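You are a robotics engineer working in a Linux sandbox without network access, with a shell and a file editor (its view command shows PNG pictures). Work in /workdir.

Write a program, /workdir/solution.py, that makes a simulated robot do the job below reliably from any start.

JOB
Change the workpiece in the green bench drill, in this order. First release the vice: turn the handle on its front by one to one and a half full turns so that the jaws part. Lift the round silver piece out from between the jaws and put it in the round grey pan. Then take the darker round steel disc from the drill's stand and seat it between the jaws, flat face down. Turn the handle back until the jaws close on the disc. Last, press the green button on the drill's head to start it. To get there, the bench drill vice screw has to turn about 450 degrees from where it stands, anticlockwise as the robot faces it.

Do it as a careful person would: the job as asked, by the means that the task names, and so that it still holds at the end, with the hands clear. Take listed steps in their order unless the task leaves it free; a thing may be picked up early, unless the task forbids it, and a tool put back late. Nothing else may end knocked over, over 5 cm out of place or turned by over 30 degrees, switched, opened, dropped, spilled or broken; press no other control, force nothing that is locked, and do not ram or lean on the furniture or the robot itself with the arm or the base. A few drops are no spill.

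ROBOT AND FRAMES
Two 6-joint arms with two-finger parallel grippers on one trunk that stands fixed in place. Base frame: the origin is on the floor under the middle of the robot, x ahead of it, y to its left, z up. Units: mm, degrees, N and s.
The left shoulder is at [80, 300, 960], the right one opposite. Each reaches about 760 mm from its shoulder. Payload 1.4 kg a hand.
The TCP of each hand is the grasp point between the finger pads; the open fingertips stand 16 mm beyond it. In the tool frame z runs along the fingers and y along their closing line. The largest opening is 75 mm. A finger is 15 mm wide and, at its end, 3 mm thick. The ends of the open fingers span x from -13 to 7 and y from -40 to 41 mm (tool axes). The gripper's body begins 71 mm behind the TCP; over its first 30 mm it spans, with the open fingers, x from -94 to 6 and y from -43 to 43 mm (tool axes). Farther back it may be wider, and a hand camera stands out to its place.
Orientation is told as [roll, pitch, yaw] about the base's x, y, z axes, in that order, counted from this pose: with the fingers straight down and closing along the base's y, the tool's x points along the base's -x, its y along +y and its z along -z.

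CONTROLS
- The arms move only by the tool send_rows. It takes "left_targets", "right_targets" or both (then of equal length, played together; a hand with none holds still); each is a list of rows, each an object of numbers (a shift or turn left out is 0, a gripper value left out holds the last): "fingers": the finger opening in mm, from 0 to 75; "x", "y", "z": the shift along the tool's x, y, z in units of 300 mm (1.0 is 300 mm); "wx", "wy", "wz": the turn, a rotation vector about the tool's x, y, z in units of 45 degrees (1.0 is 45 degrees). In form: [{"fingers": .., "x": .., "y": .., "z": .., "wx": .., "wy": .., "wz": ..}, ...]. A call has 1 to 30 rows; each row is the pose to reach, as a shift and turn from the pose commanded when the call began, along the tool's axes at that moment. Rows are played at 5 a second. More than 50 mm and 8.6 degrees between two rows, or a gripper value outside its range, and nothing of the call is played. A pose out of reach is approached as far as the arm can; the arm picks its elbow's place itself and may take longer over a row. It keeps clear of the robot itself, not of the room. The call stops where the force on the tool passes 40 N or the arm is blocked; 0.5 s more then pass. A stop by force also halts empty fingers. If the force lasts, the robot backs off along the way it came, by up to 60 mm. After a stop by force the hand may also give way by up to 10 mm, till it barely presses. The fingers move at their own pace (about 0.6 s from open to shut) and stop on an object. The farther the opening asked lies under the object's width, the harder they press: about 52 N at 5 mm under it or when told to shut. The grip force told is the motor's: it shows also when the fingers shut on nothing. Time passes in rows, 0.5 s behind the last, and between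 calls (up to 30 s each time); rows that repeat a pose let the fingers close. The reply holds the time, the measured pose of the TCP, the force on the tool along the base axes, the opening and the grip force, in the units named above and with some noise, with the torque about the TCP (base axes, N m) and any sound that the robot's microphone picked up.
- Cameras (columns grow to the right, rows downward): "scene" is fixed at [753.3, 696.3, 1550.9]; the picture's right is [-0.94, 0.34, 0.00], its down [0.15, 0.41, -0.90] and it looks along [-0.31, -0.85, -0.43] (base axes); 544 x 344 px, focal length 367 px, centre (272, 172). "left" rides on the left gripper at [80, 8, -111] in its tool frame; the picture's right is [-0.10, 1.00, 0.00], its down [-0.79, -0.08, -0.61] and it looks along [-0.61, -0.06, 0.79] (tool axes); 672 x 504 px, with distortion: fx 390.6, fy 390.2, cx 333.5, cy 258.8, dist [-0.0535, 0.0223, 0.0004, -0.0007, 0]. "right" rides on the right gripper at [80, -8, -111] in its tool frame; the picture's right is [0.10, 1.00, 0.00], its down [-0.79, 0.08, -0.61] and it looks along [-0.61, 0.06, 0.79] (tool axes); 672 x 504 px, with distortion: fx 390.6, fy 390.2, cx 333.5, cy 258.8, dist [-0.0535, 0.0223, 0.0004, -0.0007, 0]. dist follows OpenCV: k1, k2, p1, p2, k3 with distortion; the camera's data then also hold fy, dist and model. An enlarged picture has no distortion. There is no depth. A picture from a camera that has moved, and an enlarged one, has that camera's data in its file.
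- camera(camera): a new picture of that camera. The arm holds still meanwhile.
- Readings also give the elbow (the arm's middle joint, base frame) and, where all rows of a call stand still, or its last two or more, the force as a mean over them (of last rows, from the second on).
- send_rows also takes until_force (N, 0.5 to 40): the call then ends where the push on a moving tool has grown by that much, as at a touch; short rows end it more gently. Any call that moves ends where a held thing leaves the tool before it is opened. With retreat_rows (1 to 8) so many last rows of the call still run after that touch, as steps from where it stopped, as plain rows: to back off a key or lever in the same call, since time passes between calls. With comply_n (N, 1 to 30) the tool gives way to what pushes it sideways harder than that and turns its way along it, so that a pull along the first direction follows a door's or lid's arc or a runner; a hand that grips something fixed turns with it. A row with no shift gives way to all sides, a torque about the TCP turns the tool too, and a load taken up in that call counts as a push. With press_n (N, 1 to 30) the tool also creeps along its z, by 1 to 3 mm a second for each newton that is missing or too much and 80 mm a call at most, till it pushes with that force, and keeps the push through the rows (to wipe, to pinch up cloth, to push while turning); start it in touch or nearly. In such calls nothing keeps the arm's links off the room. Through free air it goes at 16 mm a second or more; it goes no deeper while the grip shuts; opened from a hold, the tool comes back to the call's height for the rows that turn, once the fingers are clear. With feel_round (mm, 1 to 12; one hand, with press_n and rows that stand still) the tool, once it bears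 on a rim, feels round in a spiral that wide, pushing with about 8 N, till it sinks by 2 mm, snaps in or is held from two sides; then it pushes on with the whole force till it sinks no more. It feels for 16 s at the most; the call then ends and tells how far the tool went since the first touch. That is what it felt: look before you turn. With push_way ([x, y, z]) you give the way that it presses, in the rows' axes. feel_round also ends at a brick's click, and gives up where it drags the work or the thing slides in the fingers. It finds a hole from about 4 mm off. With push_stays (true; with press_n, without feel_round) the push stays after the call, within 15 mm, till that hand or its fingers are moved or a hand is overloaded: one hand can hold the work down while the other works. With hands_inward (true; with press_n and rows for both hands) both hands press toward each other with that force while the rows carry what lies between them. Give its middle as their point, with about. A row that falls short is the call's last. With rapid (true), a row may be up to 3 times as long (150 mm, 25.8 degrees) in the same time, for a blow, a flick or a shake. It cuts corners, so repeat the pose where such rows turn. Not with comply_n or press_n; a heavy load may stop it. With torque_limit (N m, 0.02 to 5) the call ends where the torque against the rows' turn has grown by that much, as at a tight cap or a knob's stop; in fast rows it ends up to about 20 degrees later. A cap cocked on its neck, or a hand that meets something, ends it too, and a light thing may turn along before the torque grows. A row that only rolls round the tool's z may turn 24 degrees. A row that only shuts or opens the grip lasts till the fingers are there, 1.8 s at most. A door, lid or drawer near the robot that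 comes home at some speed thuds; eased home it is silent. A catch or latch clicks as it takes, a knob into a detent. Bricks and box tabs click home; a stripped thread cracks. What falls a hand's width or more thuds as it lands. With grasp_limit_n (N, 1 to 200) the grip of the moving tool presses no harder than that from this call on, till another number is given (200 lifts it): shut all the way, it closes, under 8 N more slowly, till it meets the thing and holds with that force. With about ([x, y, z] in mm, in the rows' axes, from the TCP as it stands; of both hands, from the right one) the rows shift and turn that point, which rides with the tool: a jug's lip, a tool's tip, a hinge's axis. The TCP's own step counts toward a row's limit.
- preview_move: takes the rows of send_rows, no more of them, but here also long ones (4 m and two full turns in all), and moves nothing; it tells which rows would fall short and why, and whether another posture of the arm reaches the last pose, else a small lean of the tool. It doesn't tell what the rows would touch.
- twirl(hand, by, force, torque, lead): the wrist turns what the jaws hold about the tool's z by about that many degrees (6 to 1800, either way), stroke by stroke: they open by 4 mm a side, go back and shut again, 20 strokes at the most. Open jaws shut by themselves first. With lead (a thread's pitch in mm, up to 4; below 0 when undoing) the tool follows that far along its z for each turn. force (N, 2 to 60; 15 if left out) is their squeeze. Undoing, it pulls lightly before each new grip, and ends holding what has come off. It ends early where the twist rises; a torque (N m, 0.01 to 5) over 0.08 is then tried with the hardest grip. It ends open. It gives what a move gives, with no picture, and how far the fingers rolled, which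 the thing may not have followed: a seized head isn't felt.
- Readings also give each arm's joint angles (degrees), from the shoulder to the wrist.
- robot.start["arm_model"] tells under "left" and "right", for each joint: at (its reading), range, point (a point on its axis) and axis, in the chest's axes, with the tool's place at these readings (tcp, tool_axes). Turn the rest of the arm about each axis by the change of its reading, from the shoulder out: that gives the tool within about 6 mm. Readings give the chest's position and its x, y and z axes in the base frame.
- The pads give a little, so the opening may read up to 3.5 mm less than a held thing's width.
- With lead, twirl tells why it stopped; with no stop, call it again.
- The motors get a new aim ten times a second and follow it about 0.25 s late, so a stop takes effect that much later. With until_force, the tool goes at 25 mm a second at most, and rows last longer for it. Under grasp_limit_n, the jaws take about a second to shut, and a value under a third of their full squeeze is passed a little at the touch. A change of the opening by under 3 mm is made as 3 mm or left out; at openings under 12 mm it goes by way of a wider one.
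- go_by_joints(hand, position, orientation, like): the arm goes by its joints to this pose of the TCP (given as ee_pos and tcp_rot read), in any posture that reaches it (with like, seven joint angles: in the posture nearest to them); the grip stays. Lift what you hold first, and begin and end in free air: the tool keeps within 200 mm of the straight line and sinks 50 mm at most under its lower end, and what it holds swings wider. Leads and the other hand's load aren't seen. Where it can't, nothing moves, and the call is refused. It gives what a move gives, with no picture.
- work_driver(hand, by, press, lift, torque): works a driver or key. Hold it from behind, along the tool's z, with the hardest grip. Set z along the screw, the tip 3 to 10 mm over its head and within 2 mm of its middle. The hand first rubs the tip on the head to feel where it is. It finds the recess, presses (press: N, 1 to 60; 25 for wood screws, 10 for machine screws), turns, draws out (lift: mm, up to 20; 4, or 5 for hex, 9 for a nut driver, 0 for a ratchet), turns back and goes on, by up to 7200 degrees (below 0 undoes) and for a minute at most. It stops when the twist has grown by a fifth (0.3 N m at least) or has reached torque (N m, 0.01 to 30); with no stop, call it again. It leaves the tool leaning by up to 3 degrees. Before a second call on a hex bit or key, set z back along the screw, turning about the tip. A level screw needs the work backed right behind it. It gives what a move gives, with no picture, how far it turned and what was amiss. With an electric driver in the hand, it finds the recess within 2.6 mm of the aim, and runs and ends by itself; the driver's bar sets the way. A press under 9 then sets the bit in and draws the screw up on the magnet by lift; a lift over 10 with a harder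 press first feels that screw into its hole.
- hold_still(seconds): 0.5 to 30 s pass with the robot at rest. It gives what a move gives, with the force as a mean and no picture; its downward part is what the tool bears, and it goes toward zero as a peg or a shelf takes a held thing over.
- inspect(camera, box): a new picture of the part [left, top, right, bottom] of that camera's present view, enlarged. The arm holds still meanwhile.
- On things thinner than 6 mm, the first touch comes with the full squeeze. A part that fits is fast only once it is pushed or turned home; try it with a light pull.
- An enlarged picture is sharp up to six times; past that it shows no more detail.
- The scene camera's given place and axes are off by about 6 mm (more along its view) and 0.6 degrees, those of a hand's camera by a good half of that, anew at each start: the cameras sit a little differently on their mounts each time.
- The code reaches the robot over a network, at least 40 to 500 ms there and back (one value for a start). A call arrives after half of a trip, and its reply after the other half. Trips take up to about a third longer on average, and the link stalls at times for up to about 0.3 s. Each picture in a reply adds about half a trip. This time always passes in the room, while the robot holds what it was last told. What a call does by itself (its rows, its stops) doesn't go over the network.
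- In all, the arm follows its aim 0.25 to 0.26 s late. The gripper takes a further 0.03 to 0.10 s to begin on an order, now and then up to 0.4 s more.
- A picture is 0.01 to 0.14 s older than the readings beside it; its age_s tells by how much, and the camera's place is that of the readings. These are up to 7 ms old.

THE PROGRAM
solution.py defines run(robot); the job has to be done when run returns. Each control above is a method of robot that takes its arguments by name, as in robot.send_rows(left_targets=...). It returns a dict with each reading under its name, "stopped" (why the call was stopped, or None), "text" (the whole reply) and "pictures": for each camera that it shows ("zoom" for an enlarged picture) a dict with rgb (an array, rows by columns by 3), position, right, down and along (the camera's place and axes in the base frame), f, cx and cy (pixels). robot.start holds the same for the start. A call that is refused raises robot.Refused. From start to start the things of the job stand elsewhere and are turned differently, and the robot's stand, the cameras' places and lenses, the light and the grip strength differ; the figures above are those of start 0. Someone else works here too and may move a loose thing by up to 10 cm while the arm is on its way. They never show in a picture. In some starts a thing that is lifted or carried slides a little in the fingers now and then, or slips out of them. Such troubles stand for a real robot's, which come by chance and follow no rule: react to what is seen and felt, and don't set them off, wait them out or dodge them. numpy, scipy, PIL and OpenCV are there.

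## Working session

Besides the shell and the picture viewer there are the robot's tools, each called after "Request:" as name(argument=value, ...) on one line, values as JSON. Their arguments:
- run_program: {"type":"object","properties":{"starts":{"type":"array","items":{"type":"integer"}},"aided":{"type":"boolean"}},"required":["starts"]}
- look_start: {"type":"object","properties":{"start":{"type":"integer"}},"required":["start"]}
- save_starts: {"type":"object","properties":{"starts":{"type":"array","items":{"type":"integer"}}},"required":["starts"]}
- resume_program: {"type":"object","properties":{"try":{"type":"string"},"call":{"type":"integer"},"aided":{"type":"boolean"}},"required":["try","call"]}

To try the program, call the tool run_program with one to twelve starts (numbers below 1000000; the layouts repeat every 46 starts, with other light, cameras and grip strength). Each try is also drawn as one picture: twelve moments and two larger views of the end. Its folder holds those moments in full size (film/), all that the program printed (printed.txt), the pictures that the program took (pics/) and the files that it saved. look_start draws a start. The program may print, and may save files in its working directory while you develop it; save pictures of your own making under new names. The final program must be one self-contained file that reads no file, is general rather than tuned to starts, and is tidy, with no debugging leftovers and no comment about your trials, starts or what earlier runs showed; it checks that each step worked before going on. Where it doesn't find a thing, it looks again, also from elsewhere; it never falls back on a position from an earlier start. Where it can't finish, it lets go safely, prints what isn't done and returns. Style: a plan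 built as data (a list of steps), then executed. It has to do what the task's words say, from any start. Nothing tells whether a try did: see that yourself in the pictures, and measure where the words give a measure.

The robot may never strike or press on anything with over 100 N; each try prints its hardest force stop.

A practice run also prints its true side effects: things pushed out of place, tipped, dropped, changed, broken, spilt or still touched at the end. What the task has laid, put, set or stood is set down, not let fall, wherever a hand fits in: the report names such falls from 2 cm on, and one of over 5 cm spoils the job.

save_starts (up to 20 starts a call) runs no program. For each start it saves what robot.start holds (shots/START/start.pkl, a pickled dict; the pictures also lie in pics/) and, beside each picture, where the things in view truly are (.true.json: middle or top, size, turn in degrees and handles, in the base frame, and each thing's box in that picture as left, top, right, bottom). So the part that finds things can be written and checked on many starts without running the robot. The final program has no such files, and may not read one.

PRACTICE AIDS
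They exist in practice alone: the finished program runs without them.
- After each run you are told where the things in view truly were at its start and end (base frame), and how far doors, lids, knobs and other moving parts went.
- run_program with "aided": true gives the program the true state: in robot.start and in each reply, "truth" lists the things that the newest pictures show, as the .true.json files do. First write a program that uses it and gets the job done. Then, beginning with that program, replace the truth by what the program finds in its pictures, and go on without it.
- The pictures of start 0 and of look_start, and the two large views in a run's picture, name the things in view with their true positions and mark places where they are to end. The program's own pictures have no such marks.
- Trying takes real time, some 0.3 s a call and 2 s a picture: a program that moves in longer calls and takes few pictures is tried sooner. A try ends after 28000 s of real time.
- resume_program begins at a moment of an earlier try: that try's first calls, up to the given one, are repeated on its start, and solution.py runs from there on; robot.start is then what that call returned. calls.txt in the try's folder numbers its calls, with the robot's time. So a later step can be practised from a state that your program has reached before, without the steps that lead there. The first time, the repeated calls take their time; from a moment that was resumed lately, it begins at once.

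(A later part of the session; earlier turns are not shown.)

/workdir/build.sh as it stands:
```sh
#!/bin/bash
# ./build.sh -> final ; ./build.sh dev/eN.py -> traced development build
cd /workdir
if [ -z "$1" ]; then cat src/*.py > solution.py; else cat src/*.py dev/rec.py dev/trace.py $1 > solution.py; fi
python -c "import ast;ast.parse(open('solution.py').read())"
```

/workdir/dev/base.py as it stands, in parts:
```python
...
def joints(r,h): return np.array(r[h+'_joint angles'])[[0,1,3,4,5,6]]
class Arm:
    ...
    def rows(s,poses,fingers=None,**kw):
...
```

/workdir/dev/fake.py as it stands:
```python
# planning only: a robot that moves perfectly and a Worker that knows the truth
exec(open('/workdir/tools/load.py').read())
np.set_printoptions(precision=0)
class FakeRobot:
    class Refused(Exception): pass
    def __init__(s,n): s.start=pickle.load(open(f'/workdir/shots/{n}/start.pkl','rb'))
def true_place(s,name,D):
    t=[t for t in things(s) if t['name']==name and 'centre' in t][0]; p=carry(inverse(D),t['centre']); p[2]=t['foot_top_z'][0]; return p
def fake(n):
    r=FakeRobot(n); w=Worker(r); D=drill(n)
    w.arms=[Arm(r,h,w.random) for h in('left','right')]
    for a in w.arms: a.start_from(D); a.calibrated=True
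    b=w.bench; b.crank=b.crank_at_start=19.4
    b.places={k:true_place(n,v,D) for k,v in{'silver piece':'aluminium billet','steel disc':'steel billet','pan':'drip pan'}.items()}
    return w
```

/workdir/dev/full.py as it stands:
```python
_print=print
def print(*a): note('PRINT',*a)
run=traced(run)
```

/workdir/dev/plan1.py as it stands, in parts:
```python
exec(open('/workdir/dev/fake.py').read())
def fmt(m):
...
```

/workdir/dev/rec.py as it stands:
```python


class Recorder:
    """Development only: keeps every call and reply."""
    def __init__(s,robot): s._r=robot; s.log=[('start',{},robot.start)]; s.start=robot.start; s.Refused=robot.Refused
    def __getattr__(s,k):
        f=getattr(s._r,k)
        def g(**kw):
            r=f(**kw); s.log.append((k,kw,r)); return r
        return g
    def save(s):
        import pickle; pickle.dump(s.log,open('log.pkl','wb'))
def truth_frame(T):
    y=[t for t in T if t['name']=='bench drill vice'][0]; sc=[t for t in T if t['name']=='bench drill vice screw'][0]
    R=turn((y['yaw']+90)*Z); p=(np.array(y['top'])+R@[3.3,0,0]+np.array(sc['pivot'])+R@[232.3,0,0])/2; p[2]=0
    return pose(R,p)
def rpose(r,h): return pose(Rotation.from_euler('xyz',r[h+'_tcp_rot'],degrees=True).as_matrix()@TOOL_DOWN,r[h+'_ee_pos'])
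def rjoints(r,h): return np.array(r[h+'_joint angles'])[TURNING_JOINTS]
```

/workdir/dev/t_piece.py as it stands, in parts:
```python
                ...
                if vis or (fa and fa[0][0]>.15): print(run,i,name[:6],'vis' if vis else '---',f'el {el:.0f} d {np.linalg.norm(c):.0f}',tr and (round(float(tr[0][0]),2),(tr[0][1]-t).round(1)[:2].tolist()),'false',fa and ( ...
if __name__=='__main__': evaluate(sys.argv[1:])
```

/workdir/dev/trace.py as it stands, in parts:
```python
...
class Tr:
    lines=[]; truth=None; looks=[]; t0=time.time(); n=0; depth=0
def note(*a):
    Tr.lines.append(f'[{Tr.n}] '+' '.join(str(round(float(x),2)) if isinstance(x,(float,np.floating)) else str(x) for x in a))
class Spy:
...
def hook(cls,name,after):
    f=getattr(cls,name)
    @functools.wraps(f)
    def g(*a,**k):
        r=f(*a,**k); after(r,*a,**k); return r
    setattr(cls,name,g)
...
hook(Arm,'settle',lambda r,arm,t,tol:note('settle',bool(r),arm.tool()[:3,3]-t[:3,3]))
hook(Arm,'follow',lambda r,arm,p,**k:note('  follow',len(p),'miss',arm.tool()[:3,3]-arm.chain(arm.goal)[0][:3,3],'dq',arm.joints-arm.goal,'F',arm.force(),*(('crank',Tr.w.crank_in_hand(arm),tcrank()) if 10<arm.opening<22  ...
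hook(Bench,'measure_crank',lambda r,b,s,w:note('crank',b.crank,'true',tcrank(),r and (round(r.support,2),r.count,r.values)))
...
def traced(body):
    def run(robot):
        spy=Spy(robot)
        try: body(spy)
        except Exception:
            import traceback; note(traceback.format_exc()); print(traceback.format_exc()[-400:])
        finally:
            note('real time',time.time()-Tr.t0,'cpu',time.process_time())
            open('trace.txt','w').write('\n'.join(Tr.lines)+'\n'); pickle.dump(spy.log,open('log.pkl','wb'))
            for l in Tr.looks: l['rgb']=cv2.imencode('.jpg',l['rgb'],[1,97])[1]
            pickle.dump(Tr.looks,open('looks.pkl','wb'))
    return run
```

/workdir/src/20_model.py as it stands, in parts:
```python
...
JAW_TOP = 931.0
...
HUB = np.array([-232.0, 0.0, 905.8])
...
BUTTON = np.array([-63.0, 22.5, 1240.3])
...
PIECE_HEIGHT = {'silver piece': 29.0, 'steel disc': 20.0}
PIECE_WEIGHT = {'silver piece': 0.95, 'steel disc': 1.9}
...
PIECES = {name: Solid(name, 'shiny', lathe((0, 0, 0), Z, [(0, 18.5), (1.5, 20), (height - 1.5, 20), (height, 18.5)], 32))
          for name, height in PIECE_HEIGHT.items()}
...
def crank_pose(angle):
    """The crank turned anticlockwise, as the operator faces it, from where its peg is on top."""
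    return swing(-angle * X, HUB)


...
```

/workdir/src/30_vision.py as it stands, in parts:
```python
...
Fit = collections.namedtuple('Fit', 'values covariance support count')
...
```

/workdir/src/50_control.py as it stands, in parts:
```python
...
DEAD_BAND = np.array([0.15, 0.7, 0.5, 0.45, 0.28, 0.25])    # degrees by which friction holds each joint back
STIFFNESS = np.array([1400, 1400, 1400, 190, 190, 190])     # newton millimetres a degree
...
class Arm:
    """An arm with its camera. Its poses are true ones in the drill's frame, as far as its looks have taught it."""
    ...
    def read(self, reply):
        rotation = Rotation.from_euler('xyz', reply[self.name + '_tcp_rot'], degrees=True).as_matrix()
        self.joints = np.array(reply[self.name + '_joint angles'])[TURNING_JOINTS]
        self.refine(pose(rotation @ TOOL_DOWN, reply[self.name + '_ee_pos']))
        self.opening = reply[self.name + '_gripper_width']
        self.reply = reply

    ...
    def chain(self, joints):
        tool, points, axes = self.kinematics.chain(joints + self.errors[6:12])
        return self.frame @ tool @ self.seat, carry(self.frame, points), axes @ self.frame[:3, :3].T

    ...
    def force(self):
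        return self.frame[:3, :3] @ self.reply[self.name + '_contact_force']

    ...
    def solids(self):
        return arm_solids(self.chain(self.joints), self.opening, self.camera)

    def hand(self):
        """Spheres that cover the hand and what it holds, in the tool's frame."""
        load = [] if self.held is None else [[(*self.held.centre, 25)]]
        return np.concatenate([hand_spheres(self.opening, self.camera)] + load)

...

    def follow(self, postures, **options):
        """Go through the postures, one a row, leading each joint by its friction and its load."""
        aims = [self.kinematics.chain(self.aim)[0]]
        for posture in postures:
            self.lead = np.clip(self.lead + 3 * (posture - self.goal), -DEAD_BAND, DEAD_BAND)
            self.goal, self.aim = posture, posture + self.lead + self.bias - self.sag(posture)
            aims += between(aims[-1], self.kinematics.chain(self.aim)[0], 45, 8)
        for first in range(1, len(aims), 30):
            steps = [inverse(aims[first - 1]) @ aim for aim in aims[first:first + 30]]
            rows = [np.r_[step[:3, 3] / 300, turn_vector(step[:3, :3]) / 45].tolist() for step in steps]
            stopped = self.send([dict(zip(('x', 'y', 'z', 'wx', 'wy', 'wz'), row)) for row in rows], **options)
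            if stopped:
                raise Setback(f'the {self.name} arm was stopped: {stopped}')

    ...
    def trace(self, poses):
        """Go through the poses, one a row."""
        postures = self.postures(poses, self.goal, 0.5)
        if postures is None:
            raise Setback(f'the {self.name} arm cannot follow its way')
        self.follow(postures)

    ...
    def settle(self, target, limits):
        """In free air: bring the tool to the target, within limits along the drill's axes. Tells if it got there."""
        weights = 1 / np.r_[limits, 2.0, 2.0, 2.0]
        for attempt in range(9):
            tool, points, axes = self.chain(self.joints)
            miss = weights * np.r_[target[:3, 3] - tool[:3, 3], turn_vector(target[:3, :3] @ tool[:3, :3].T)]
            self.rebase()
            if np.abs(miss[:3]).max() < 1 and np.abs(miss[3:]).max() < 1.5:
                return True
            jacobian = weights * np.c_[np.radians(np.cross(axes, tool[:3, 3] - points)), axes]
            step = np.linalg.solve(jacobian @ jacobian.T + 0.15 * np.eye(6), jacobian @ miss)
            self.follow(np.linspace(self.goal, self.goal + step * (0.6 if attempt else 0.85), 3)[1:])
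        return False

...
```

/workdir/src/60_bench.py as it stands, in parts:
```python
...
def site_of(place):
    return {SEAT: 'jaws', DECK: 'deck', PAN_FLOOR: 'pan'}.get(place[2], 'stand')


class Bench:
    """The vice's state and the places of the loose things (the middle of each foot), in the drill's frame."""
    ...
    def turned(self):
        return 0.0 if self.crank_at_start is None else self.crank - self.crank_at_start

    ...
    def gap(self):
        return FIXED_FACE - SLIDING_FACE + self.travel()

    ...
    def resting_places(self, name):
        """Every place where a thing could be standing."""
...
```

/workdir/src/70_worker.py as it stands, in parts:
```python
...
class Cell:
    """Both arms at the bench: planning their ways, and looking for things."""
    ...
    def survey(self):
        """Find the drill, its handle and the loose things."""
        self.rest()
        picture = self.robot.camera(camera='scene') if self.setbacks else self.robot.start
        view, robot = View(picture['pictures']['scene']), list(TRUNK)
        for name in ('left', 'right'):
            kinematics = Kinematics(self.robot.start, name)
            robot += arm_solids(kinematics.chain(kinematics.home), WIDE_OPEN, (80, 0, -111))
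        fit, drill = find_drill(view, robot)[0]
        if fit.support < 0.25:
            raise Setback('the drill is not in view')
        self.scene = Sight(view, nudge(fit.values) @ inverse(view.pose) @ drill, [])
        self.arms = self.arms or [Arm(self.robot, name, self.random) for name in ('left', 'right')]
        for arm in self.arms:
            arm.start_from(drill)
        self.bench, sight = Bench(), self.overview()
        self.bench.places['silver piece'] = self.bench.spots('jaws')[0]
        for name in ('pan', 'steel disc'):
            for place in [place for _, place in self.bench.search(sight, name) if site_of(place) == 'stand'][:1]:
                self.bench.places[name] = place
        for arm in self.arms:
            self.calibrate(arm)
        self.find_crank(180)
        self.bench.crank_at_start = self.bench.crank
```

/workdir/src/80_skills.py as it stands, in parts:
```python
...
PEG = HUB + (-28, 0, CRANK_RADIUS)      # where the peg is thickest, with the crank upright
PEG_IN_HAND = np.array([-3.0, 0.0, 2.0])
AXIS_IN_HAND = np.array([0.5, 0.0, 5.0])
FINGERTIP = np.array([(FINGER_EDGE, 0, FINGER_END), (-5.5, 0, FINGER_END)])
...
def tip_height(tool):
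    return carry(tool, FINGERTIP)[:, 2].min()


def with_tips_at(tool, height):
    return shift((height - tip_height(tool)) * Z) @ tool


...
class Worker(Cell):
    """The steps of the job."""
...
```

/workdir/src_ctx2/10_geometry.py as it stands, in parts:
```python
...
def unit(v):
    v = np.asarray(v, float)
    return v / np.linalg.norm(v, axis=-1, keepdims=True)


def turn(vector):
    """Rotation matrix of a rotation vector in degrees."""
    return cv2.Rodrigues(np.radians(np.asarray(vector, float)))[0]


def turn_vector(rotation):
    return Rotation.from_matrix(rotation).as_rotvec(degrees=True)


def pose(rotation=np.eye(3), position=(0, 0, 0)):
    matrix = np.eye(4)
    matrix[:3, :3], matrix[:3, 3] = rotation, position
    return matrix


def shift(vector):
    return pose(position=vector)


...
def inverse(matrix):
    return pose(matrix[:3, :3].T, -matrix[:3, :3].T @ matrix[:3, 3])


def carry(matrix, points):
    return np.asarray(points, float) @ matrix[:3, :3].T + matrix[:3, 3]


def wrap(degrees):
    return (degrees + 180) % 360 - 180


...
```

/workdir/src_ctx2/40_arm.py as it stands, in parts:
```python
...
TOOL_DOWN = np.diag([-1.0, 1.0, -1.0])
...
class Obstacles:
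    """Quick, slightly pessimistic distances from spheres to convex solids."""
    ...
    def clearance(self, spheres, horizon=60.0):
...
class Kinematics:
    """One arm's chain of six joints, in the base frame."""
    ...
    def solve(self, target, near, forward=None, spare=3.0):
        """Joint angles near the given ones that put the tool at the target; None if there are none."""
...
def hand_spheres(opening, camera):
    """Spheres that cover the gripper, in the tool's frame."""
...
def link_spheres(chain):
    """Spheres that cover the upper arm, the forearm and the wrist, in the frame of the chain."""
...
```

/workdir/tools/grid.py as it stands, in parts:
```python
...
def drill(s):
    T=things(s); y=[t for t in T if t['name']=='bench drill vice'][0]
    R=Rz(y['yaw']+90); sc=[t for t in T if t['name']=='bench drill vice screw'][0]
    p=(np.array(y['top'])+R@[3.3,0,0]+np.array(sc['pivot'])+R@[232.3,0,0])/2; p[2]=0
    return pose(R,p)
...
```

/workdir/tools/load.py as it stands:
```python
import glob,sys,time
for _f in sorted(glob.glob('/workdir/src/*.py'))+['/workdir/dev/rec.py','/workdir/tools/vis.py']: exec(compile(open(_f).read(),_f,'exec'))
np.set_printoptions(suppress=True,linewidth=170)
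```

```bash
cd /workdir && cat runs/013_start0/trace.txt | cut -c1-200 | head -30
```

```text
[1] Traceback (most recent call last):
  File "solution.py", line 1604, in run
    try: body(spy)
         ~~~~^^^^^
  File "solution.py", line 1526, in run
    if not attempt(worker, step, arguments):
           ~~~~~~~^^^^^^^^^^^^^^^^^^^^^^^^^
  File "solution.py", line 1515, in attempt
    step(worker, *arguments)
    ~~~~^^^^^^^^^^^^^^^^^^^^
  File "solution.py", line 1116, in survey
    for place in [place for _, place in self.bench.search(sight, name) if site_of(place) == 'stand'][:1]:
                                        ~~~~~~~~~~~~~~~~~^^^^^^^^^^^^^
  File "solution.py", line 1582, in g
    r=f(*a,**k); after(r,*a,**k); return r
  File "solution.py", line 942, in search
    places = self.resting_places(name)
  File "solution.py", line 937, in resting_places
    places = places[np.linalg.norm(places - self.places[other], axis=1) > 36]
                                   ~~~~~~~^~~~~~~~~~~~~~~~~~~~
ValueError: setting an array element with a sequence. The requested array has an inhomogeneous shape after 1 dimensions. The detected shape was (2,) + inhomogeneous part.

[1] PRINT    places = self.resting_places(name)
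  File "solution.py", line 937, in resting_places
    places = places[np.linalg.norm(places - self.places[other], axis=1) > 36]
                                   ~~~~~~~^~~~~~~~~~~~~~~~~~~~
ValueError: setting an array element with a sequence. The requested array has an inhomogeneous shape after 1 dimensions. The detected shape was (2,) + inhomogeneous part.

[1] real time 6.7 cpu 3.07
```

```bash
cd /workdir && sed -i "s/self.bench.places\['silver piece'\] = self.bench.spots('jaws')\[0\]/self.bench.places['silver piece'] = self.bench.spots('jaws')[0][1]/" src/70_worker.py && cat > dev/mock.py <<'EOF'
# whole plan against a robot that moves perfectly, with the truth in place of vision
exec(open('/workdir/dev/fake.py').read())
class Mock:
    class Refused(Exception): pass
    def __init__(s,n,trouble=None):
        s.start=pickle.load(open(f'/workdir/shots/{n}/start.pkl','rb')); s.D=drill(n); s.rng=np.random.default_rng(n); s.trouble=trouble
        s.K={h:Kinematics(s.start,h) for h in('left','right')}; s.q={h:rjoints(s.start,h) for h in s.K}; s.C={h:s.K[h].chain(s.q[h])[0] for h in s.K}; s.open={h:75. for h in s.K}
        s.b=Bench(); s.b.crank=s.b.crank_at_start=19.4; s.calls=0; s.held=None; s.peg=None; s.worst=(99,''); s.started=False; s.most=0; s.looks=0
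        s.b.places={k:true_place(n,v,s.D) for k,v in{'silver piece':'aluminium billet','steel disc':'steel billet','pan':'drip pan'}.items()}
    def reply(s,stopped=None):
        r={'stopped':stopped,'text':'sound: a motor hums' if s.started else ''}
        for h in s.K:
            T=s.K[h].chain(s.q[h])[0]; r[h+'_ee_pos']=T[:3,3].tolist(); r[h+'_tcp_rot']=Rotation.from_matrix(T[:3,:3]@TOOL_DOWN).as_euler('xyz',degrees=True).tolist()
            r[h+'_joint angles']=np.insert(s.q[h],2,0).tolist(); r[h+'_gripper_width']=s.open[h]; r[h+'_contact_force']=[0,0,0]
        return r
    def hold_still(s,seconds): return s.reply()
    def send_rows(s,left_targets=None,right_targets=None,**k):
        s.calls+=1; h='left' if left_targets else 'right'; rows=left_targets or right_targets; C0=s.C[h]; assert len(rows)<=30
        for row in rows:
            g=lambda *n:np.array([row.get(x,0) for x in n]); last=s.C[h]; s.C[h]=C0@pose(turn(45*g('wx','wy','wz')),300*g('x','y','z'))
            d=inverse(last)@s.C[h]; assert np.linalg.norm(d[:3,3])<50 and np.linalg.norm(turn_vector(d[:3,:3]))<8.6
            T=inverse(s.D)@s.C[h]
            if s.peg is not None:
                _,y,z=carry(T,PEG_IN_HAND)-HUB; a=s.b.crank+wrap(np.degrees(np.arctan2(y,z))-s.b.crank)
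                stop=19.4-270 if site_of(s.b.places['steel disc'])=='jaws' else -9999
                if a<stop: T=crank_pose(stop-a)@T; a=stop
                s.b.crank=a; s.most=max(s.most,s.b.turned())
            if abs(T[0,3])<30 and abs(T[1,3])<60 and tip_height(T)<JAW_TOP: T=with_tips_at(T,JAW_TOP)
            q=s.K[h].solve(s.D@T,s.q[h],spare=0); s.q[h]=s.q[h] if q is None else q
            if s.held:
                name,grip=s.held; at=(T@inverse(grip))[:3,3]; q=s.K[h].solve(s.D@shift(s.sag(name,h,T)*Z)@T,s.q[h],spare=0); s.q[h]=s.q[h] if q is None else q
                if s.trouble=='slip' and at[2]>960 and s.rng.random()<.1: s.trouble=None; s.held=None; s.open[h]=0.; s.b.places[name]=s.rng.choice(s.b.resting_places(name)); print('   slipped to',s.b.places[name]); return s.reply('left the tool')
            if s.peg is None and s.b.crank is not None:
                ch=s.K[h].chain(s.q[h]); Tt=inverse(s.D)@ch[0]; hand=hand_spheres(s.open[h],np.array([80,0,-111.])); L=link_spheres(ch); L[:,:3]=carry(inverse(s.D),L[:,:3])
                sp=np.r_[np.c_[carry(Tt,hand[:,:3]),hand[:,3]][hand[:,3]>5],L]; c=Obstacles(s.b.solids()).clearance(sp) if s.calls%1==0 and row is rows[-1] else 99
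                if c<s.worst[0]: s.worst=(round(c,1),s.calls)
            if s.open[h]<5 and not s.held:
                tip=carry(T,FINGERTIP).mean(0); p=s.b.places.get('steel disc')
                if p is not None and tip[2]<790 and np.linalg.norm((p-tip)[:2]+12*unit(T[:2,2]))<26: s.b.places['steel disc']=p+(T[:3,3]-(inverse(s.D)@last)[:3,3])*(1,1,0)
                if np.linalg.norm(tip-BUTTON-4*X)<4: s.started=True
            if 'fingers' in row:
                o=row['fingers']
                if o<s.open[h]:
                    if np.linalg.norm(carry(T,PEG_IN_HAND)-carry(crank_pose(s.b.crank),PEG))<8: s.peg=1; o=18.2
                    for name in PIECES:
                        p=s.b.places.get(name)
                        if p is not None and np.linalg.norm((carry(T,AXIS_IN_HAND)-p)[:2])<12 and 0<tip_height(T)-p[2]<PIECE_HEIGHT[name]: s.held=(name,inverse(shift(s.b.places.pop(name)))@T); o=38.9
                else:
                    s.peg=None
                    if s.held:
                        name,grip=s.held; at=(T@inverse(grip))[:3,3]; R=s.b.resting_places(name); R=R[R[:,2]<at[2]+25]; R=R[np.linalg.norm((R-at)[:,:2],axis=1)<5]; s.b.places[name]=np.r_[at[:2],R[:,2].max()]; s.held=None
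                s.open[h]=o
        if s.trouble in('pan','steel disc') and s.b.turned()>400 and s.trouble in s.b.places and np.linalg.norm(T[:3,3]-s.b.places[s.trouble])<200 and (s.trouble=='pan')==bool(s.held):
            name=s.trouble; old=s.b.places.pop(name); R=s.b.resting_places(name); d=np.linalg.norm(R-old,axis=1); R=R[(d>40)&(d<100)&(R[:,2]==770)]
            if name=='pan': R=R[np.linalg.norm(R-s.b.places['steel disc'],axis=1)>92]
            s.b.places[name]=s.rng.choice(R); s.trouble=None; print('   moved',name,old,'to',s.b.places[name])
        return s.reply()
    def sag(s,name,h,T):
        _,p,ax=s.K[h].chain(s.q[h]); J=np.cross(ax,(s.D@T)[:3,3]-p)[:,2]; return -np.sum(J*np.radians(PIECE_WEIGHT[name]*J/STIFFNESS))
    def camera(s,camera): return s.start
def install(m):
    G=globals()
    def look(arm,solids,blockers): arm.calibrated=True; m.looks+=1; return None
    Arm.look=look; Cell.overview=lambda s:None
    def examine(w,arm):
        w.grip=pose(turn(-np.degrees(np.arctan2(-m.held[1][0,1],m.held[1][1,1]))*Z))@m.held[1]; m.looks+=1
    Worker.examine=examine
    def search(b,sight,name,near=None,within=0.):
        p=m.b.places[name]; return [(.7,p.copy())] if near is None or np.linalg.norm(p-near)<within else []
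    Bench.search=search
    def measure(b,sight,within): b.crank=m.b.crank; return True
    Bench.measure_crank=measure
    G['find_drill']=lambda v,r:[(Fit(np.zeros(9),None,.5,100),m.D)]
if __name__=='__main__':
    trouble=None; _print=print
    for a in sys.argv[1:]:
        if not a.isdigit(): trouble={'disc':'steel disc'}.get(a,a); continue
        m=Mock(int(a),trouble); install(m); t=time.time(); said=[]
        print=lambda *x:said.append(' '.join(map(str,x)))
        try: run(m)
        except Exception:
            import traceback; said.append(traceback.format_exc()[-700:])
        _print(a,{k[:6]:site_of(v) for k,v in m.b.places.items() if k!='pan'},'most',round(m.most),'gap',round(m.b.gap(),1),'started',m.started,'calls',m.calls,'looks',m.looks,'worst',m.worst,'cpu',round(time.time()-t),[x for x in said if not x.startswith('done')],flush=True)
EOF
export OMP_NUM_THREADS=1 OPENBLAS_NUM_THREADS=1; (python dev/mock.py 0 > /tmp/a.txt 2>&1 &  python dev/mock.py 8 > /tmp/b.txt 2>&1; wait); cat /tmp/a.txt /tmp/b.txt
```

```text
0 {'silver': 'pan', 'steel ': 'jaws'} most 426 gap 40.0 started True calls 593 looks 73 worst (2.7, 479) cpu 121 ['setback: the fingers missed the handle', 'setback: the fingers missed the handle', 'setback: the fingers missed the handle', 'setback: the fingers missed the handle', 'setback: the fingers missed the handle', 'setback: the fingers missed the silver piece', 'setback: the fingers missed the silver piece', 'setback: the fingers missed the silver piece', 'setback: the jaws did not stop at the disc']
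8 {'silver': 'pan', 'steel ': 'jaws'} most 430 gap 40.0 started True calls 495 looks 55 worst (-6.8, 237) cpu 93 ['setback: the fingers missed the handle', 'setback: the fingers missed the handle']
```

```bash
cd /workdir && python - <<'EOF'
p='/workdir/dev/mock.py'; s=open(p).read()
s=s.replace("s.looks=0\n","s.looks=0; s.band=DEAD_BAND*s.rng.uniform(.5,1.4)*s.rng.uniform(.8,1.2,6)\n",1)
s=s.replace("""            q=s.K[h].solve(s.D@T,s.q[h],spare=0); s.q[h]=s.q[h] if q is None else q
            if s.held:
                name,grip=s.held; at=(T@inverse(grip))[:3,3]; q=s.K[h].solve(s.D@shift(s.sag(name,h,T)*Z)@T,s.q[h],spare=0); s.q[h]=s.q[h] if q is None else q
""","""            q=s.K[h].solve(s.D@T,s.q[h],spare=0)
            if q is not None:
                if s.held: _,p,ax=s.K[h].chain(q); q=q-PIECE_WEIGHT[s.held[0]]*np.cross(ax,(s.D@T)[:3,3]-p)[:,2]/STIFFNESS
                e=q-s.q[h]; s.q[h]=np.where(abs(e)>s.band*1.2,q-np.sign(e)*s.band*.85,s.q[h])
            T=inverse(s.D)@s.K[h].chain(s.q[h])[0]; T1=T
            if abs(T[0,3])<30 and abs(T[1,3])<60 and tip_height(T)<JAW_TOP: T=with_tips_at(T,JAW_TOP)
            if T is not T1: q=s.K[h].solve(s.D@T,s.q[h],spare=0); s.q[h]=s.q[h] if q is None else q
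            if s.held:
                name,grip=s.held; at=(T@inverse(grip))[:3,3]
""")
s=s.replace("            if abs(T[0,3])<30 and abs(T[1,3])<60 and tip_height(T)<JAW_TOP: T=with_tips_at(T,JAW_TOP)\n            q=s.K","            q=s.K")
open(p,'w').write(s)
p='/workdir/src/50_control.py'; s=open(p).read()
s=s.replace("def follow(self, postures, **options):","def follow(self, postures, eagerness=3.0):")
s=s.replace("self.lead + 3 * (posture - self.goal)","self.lead + eagerness * (posture - self.goal)")
s=s.replace("row)) for row in rows], **options)","row)) for row in rows])")
s=s.replace("self.follow(np.linspace(self.goal, self.goal + step * (0.6 if attempt else 0.85), 3)[1:])","self.follow([self.goal + step * (0.65 if attempt else 0.8)], 1.3)")
s=s.replace("for attempt in range(9):","for attempt in range(10):")
open(p,'w').write(s)
EOF
export OMP_NUM_THREADS=1 OPENBLAS_NUM_THREADS=1; (python dev/mock.py 0 > /tmp/a.txt 2>&1 &  python dev/mock.py 8 > /tmp/b.txt 2>&1; wait); cat /tmp/a.txt /tmp/b.txt; ./build.sh dev/full.py
```

```text
0 {'silver': 'pan', 'steel ': 'jaws'} most 445 gap 40.0 started True calls 201 looks 49 worst (14.9, 56) cpu 86 []
8 {'silver': 'pan', 'steel ': 'jaws'} most 434 gap 40.0 started True calls 213 looks 52 worst (13.8, 96) cpu 96 []
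```

Request:
run_program(starts=[0,8], aided=true)

```text
start 0: the program ran to its end; ended at 30 s after 14 calls; force stops 0; side effects: none; picture: runs/014_start0/film.png
truly, at the start (base frame, mm): bench drill vice screw middle [522.0, -3.0, 908.0], turned to 450.0 degrees (shut -2700.0, open 4095.0); aluminium billet middle [727.0, -78.0, 924.0], turned -180.0 degrees; drip pan top [488.0, -125.0, 774.0], turned -108.0 degrees; steel billet middle [416.0, 6.0, 780.0], turned -53.0 degrees; bench drill vice top [726.0, -77.0, 910.0], turned -110.0 degrees; bench drill start button middle [683.0, -38.0, 1240.0], slid to -0.0 (shut 0.0, open 4.0); drip pan middle [488.0, -125.0, 790.0], turned -108.0 degrees; bench drill vice jaw middle [636.0, -45.0, 908.0], slid to 5.0 (shut -30.0, open 46.0); bench drill spindle middle [729.0, -79.0, 1093.0], turned to 0.0 degrees (shut 0.0, open 360.0)
truly, at the end (base frame, mm): bench drill vice screw middle [522.0, -3.0, 908.0], turned to 450.0 degrees (shut -2700.0, open 4095.0); aluminium billet middle [727.0, -78.0, 924.0], turned -180.0 degrees; drip pan top [488.0, -125.0, 774.0], turned -108.0 degrees; steel billet middle [416.0, 6.0, 780.0], turned -53.0 degrees; bench drill vice top [726.0, -77.0, 910.0], turned -110.0 degrees; bench drill start button middle [683.0, -38.0, 1240.0], slid to -0.0 (shut 0.0, open 4.0); bench drill vice jaw middle [636.0, -45.0, 908.0], slid to 5.0 (shut -30.0, open 46.0); drip pan middle [488.0, -125.0, 790.0], turned -108.0 degrees; bench drill spindle middle [729.0, -79.0, 1093.0], turned to 0.0 degrees (shut 0.0, open 360.0); bench drill quill middle [729.0, -79.0, 1175.0], slid to -0.0 (shut 0.0, open 85.0); bench drill stop button middle [667.0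, -80.0, 1240.0], slid to -0.0 (shut 0.0, open 4.0); bench drill feed lever middle [693.0, -167.0, 1283.0], turned to -0.0 degrees (shut 0.0, open 140.0)
truly, parts that move: bench drill vice screw turns from -2700 (shut) to 4095 (open) degrees: 450 at the start, 450 to 450 on the way, 450 at the end; bench drill start button slides from 0 (shut) to 4 (open) mm: -0 at the start, -0 to -0 on the way, -0 at the end; bench drill vice jaw slides from -30 (shut) to 46 (open) mm: 5 at the start, 5 to 5 on the way, 5 at the end; bench drill spindle turns from 0 (shut) to 360 (open) degrees: 0 at the start, 0 to 0 on the way, 0 at the end; bench drill stop button slides from 0 (shut) to 4 (open) mm: -0 at the start, -0 to -0 on the way, -0 at the end; bench drill quill slides from 0 (shut) to 85 (open) mm: -0 at the start, -0 to -0 on the way, -0 at the end; bench drill feed lever turns from 0 (shut) to 140 (open) degrees: -0 at the start, -0 to -0 on the way, -0 at the end

start 8: the program ran to its end; ended at 27 s after 12 calls; force stops 0; side effects: none; picture: runs/014_start8/film.png
truly, at the start (base frame, mm): bench drill vice screw middle [513.0, -57.0, 908.0], turned to 450.0 degrees (shut -2700.0, open 4095.0); aluminium billet middle [711.0, 35.0, 924.0], turned -135.0 degrees; drip pan top [551.0, -142.0, 774.0], turned 49.0 degrees; steel billet middle [499.0, -13.0, 780.0], turned 111.0 degrees; bench drill vice top [709.0, 34.0, 910.0], turned -65.0 degrees; bench drill start button middle [651.0, 32.0, 1240.0], slid to -0.0 (shut 0.0, open 4.0); drip pan middle [551.0, -142.0, 790.0], turned 49.0 degrees; bench drill vice jaw middle [623.0, -6.0, 908.0], slid to 5.0 (shut -30.0, open 46.0)
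truly, at the end (base frame, mm): bench drill vice screw middle [513.0, -57.0, 908.0], turned to 450.0 degrees (shut -2700.0, open 4095.0); aluminium billet middle [711.0, 35.0, 924.0], turned -135.0 degrees; drip pan top [551.0, -142.0, 774.0], turned 49.0 degrees; steel billet middle [499.0, -13.0, 780.0], turned 111.0 degrees; bench drill vice top [709.0, 34.0, 910.0], turned -65.0 degrees; bench drill start button middle [651.0, 32.0, 1240.0], slid to -0.0 (shut 0.0, open 4.0); drip pan middle [551.0, -142.0, 790.0], turned 49.0 degrees; bench drill vice jaw middle [623.0, -6.0, 908.0], slid to 5.0 (shut -30.0, open 46.0); bench drill spindle middle [713.0, 36.0, 1093.0], turned to 0.0 degrees (shut 0.0, open 360.0); bench drill quill middle [713.0, 36.0, 1175.0], slid to -0.0 (shut 0.0, open 85.0); bench drill stop button middle [670.0, -9.0, 1240.0], slid to -0.0 (shut 0.0, open 4.0)
truly, parts that move: bench drill vice screw turns from -2700 (shut) to 4095 (open) degrees: 450 at the start, 450 to 450 on the way, 450 at the end; bench drill start button slides from 0 (shut) to 4 (open) mm: -0 at the start, -0 to -0 on the way, -0 at the end; bench drill vice jaw slides from -30 (shut) to 46 (open) mm: 5 at the start, 5 to 5 on the way, 5 at the end; bench drill spindle turns from 0 (shut) to 360 (open) degrees: 0 at the start, 0 to 0 on the way, 0 at the end; bench drill quill slides from 0 (shut) to 85 (open) mm: -0 at the start, -0 to -0 on the way, -0 at the end; bench drill stop button slides from 0 (shut) to 4 (open) mm: -0 at the start, -0 to -0 on the way, -0 at the end; bench drill feed lever turns from 0 (shut) to 140 (open) degrees: -0 at the start, -0 to -0 on the way, -0 at the end
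```

```bash
cd /workdir && cat runs/014_start0/trace.txt | cut -c1-200 | tail -32 | grep -v '^ *[~^]'| head -24
```

```text
  File "solution.py", line 1526, in run
    if not attempt(worker, step, arguments):
  File "solution.py", line 1515, in attempt
    step(worker, *arguments)
  File "solution.py", line 1245, in open_vice
    if self.stroke((least + most) / 2 - self.bench.turned()):
  File "solution.py", line 1223, in stroke
    arm.settle(grip, (2.0, 2.5, 2.5))
  File "solution.py", line 1582, in g
    r=f(*a,**k); after(r,*a,**k); return r
  File "solution.py", line 839, in settle
    self.follow([self.goal + step * (0.65 if attempt else 0.8)], 1.3)
  File "solution.py", line 1582, in g
    r=f(*a,**k); after(r,*a,**k); return r
TypeError: <lambda>() takes 3 positional arguments but 4 were given

[14] PRINT (*a,**k); after(r,*a,**k); return r
  File "solution.py", line 839, in settle
    self.follow([self.goal + step * (0.65 if attempt else 0.8)], 1.3)
  File "solution.py", line 1582, in g
    r=f(*a,**k); after(r,*a,**k); return r
TypeError: <lambda>() takes 3 positional arguments but 4 were given

[14] real time 49.15 cpu 6.97
```

```bash
cd /workdir && python - <<'EOF'
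p='/workdir/dev/trace.py'; s=open(p).read()
s=s.replace("hook(Arm,'follow',lambda r,arm,p,**k:note('  follow',len(p),","""def _follow(r,arm,p,*a,**k):
    Tr.moves.append(dict(n=Tr.n,arm=arm.name,rows=len(p),dq=arm.joints-arm.goal,lead=arm.lead.copy(),bias=arm.bias.copy(),weight=arm.weight,q=arm.joints.copy(),aim=arm.aim.copy(),sag=arm.sag(arm.joints),opening=arm.opening,fine=bool(a)))
hook(Arm,'follow',_follow)
hook(Arm,'follow',lambda r,arm,p,*a,**k:note('  follow',len(p),""")
s=s.replace("lines=[];","lines=[]; moves=[];")
s=s.replace("pickle.dump(Tr.looks,open('looks.pkl','wb'))","pickle.dump(Tr.looks,open('looks.pkl','wb')); pickle.dump(Tr.moves,open('moves.pkl','wb'))")
open(p,'w').write(s)
EOF
./build.sh dev/full.py; grep -n "hook(" dev/trace.py | cut -c1-150
```

```text
31:def hook(cls,name,after):
46:hook(Arm,'look',_look)
47:hook(Arm,'fingers',lambda r,arm,o:note('fingers',o,'->',r,'tool',arm.tool()[:3,3],'F',arm.force()))
48:hook(Arm,'settle',lambda r,arm,t,tol:note('settle',bool(r),arm.tool()[:3,3]-t[:3,3]))
51:hook(Arm,'follow',_follow)
52:hook(Arm,'follow',lambda r,arm,p,*a,**k:note('  follow',len(p),'miss',arm.tool()[:3,3]-arm.chain(arm.goal)[0][:3,3],'dq',arm.joints-arm.goal,'F',ar
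53:hook(Bench,'measure_crank',lambda r,b,s,w:note('crank',b.crank,'true',tcrank(),r and (round(r.support,2),r.count,r.values)))
54:hook(Bench,'search',lambda r,b,s,name,*a,**k:note('search',name,[(round(float(m),2),p.round(1).tolist()) for m,p in r[:3]],'true',tplace(name)))
55:hook(Cell,'choose',lambda r,c,o,t:note('choose',r[0].name,*[np.round(x,1) if isinstance(x,(float,np.ndarray)) and np.size(x)<7 else type(x).__name_
56:hook(Cell,'__init__',lambda r,c,robot:setattr(Tr,'w',c))
```

Request:
run_program(starts=[0,8], aided=true)

```text
start 0: the program ran to its end; ended at 543 s after 286 calls; force stops 0; side effects: none; picture: runs/015_start0/film.png
truly, at the start (base frame, mm): bench drill vice screw middle [522.0, -3.0, 908.0], turned to 450.0 degrees (shut -2700.0, open 4095.0); aluminium billet middle [727.0, -78.0, 924.0], turned -180.0 degrees; drip pan top [488.0, -125.0, 774.0], turned -108.0 degrees; steel billet middle [416.0, 6.0, 780.0], turned -53.0 degrees; bench drill vice top [726.0, -77.0, 910.0], turned -110.0 degrees; bench drill start button middle [683.0, -38.0, 1240.0], slid to -0.0 (shut 0.0, open 4.0); drip pan middle [488.0, -125.0, 790.0], turned -108.0 degrees; bench drill vice jaw middle [636.0, -45.0, 908.0], slid to 5.0 (shut -30.0, open 46.0); bench drill spindle middle [729.0, -79.0, 1093.0], turned to 0.0 degrees (shut 0.0, open 360.0)
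truly, at the end (base frame, mm): bench drill vice screw middle [523.0, -2.0, 906.0], turned to 12.6 degrees (shut -2700.0, open 4095.0); aluminium billet middle [492.0, -125.0, 788.0], turned 135.0 degrees; drip pan top [488.0, -125.0, 774.0], turned -108.0 degrees; steel billet middle [416.0, 6.0, 780.0], turned -53.0 degrees; bench drill vice top [726.0, -77.0, 910.0], turned -110.0 degrees; bench drill start button middle [683.0, -38.0, 1240.0], slid to -0.0 (shut 0.0, open 4.0); bench drill vice jaw middle [631.0, -43.0, 908.0], slid to 0.1 (shut -30.0, open 46.0); bench drill spindle middle [729.0, -79.0, 1093.0], turned to 0.0 degrees (shut 0.0, open 360.0); bench drill quill middle [729.0, -79.0, 1175.0], slid to -0.0 (shut 0.0, open 85.0); bench drill stop button middle [667.0, -80.0, 1240.0], slid to -0.0 (shut 0.0, open 4.0); drip pan middle [488.0, -125.0, 790.0], turned -108.0 degrees; bench drill feed lever middle [693.0, -167.0, 1283.0], turned to -0.0 degrees (shut 0.0, open 140.0)
truly, parts that move: bench drill vice screw turns from -2700 (shut) to 4095 (open) degrees: 450 at the start, 12.6 to 450.1 on the way, 12.6 at the end; bench drill start button slides from 0 (shut) to 4 (open) mm: -0 at the start, -0 to -0 on the way, -0 at the end; bench drill vice jaw slides from -30 (shut) to 46 (open) mm: 5 at the start, 0.1 to 5 on the way, 0.1 at the end; bench drill spindle turns from 0 (shut) to 360 (open) degrees: 0 at the start, 0 to 0 on the way, 0 at the end; bench drill stop button slides from 0 (shut) to 4 (open) mm: -0 at the start, -0 to -0 on the way, -0 at the end; bench drill quill slides from 0 (shut) to 85 (open) mm: -0 at the start, -0 to -0 on the way, -0 at the end; bench drill feed lever turns from 0 (shut) to 140 (open) degrees: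 -0 at the start, -0 to -0 on the way, -0 at the end

start 8: the program ran to its end; ended at 530 s after 223 calls; force stops 0; side effects: billet is still touched; picture: runs/015_start8/film.png
truly, at the start (base frame, mm): bench drill vice screw middle [513.0, -57.0, 908.0], turned to 450.0 degrees (shut -2700.0, open 4095.0); aluminium billet middle [711.0, 35.0, 924.0], turned -135.0 degrees; drip pan top [551.0, -142.0, 774.0], turned 49.0 degrees; steel billet middle [499.0, -13.0, 780.0], turned 111.0 degrees; bench drill vice top [709.0, 34.0, 910.0], turned -65.0 degrees; bench drill start button middle [651.0, 32.0, 1240.0], slid to -0.0 (shut 0.0, open 4.0); drip pan middle [551.0, -142.0, 790.0], turned 49.0 degrees; bench drill vice jaw middle [623.0, -6.0, 908.0], slid to 5.0 (shut -30.0, open 46.0)
truly, at the end (base frame, mm): bench drill vice screw middle [512.0, -56.0, 906.0], turned to 12.6 degrees (shut -2700.0, open 4095.0); aluminium billet middle [557.0, -76.0, 1020.0], turned -99.0 degrees; drip pan top [551.0, -142.0, 774.0], turned 49.0 degrees; steel billet middle [499.0, -13.0, 780.0], turned 111.0 degrees; bench drill vice top [709.0, 34.0, 910.0], turned -65.0 degrees; bench drill start button middle [651.0, 32.0, 1240.0], slid to -0.0 (shut 0.0, open 4.0); bench drill vice jaw middle [618.0, -8.0, 908.0], slid to 0.1 (shut -30.0, open 46.0); bench drill spindle middle [713.0, 36.0, 1093.0], turned to 0.0 degrees (shut 0.0, open 360.0); bench drill quill middle [713.0, 36.0, 1175.0], slid to -0.0 (shut 0.0, open 85.0); bench drill stop button middle [670.0, -9.0, 1240.0], slid to -0.0 (shut 0.0, open 4.0); drip pan middle [551.0, -142.0, 790.0], turned 49.0 degrees; bench drill feed lever middle [750.0, -52.0, 1283.0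], turned to -0.0 degrees (shut 0.0, open 140.0)
truly, parts that move: bench drill vice screw turns from -2700 (shut) to 4095 (open) degrees: 450 at the start, 12.6 to 450 on the way, 12.6 at the end; bench drill start button slides from 0 (shut) to 4 (open) mm: -0 at the start, -0 to -0 on the way, -0 at the end; bench drill vice jaw slides from -30 (shut) to 46 (open) mm: 5 at the start, 0.1 to 5 on the way, 0.1 at the end; bench drill spindle turns from 0 (shut) to 360 (open) degrees: 0 at the start, 0 to 0 on the way, 0 at the end; bench drill quill slides from 0 (shut) to 85 (open) mm: -0 at the start, -0 to -0 on the way, -0 at the end; bench drill stop button slides from 0 (shut) to 4 (open) mm: -0 at the start, -0 to -0 on the way, -0 at the end; bench drill feed lever turns from 0 (shut) to 140 (open) degrees: -0 at the start, -0 to -0 on the way, -0 at the end
```

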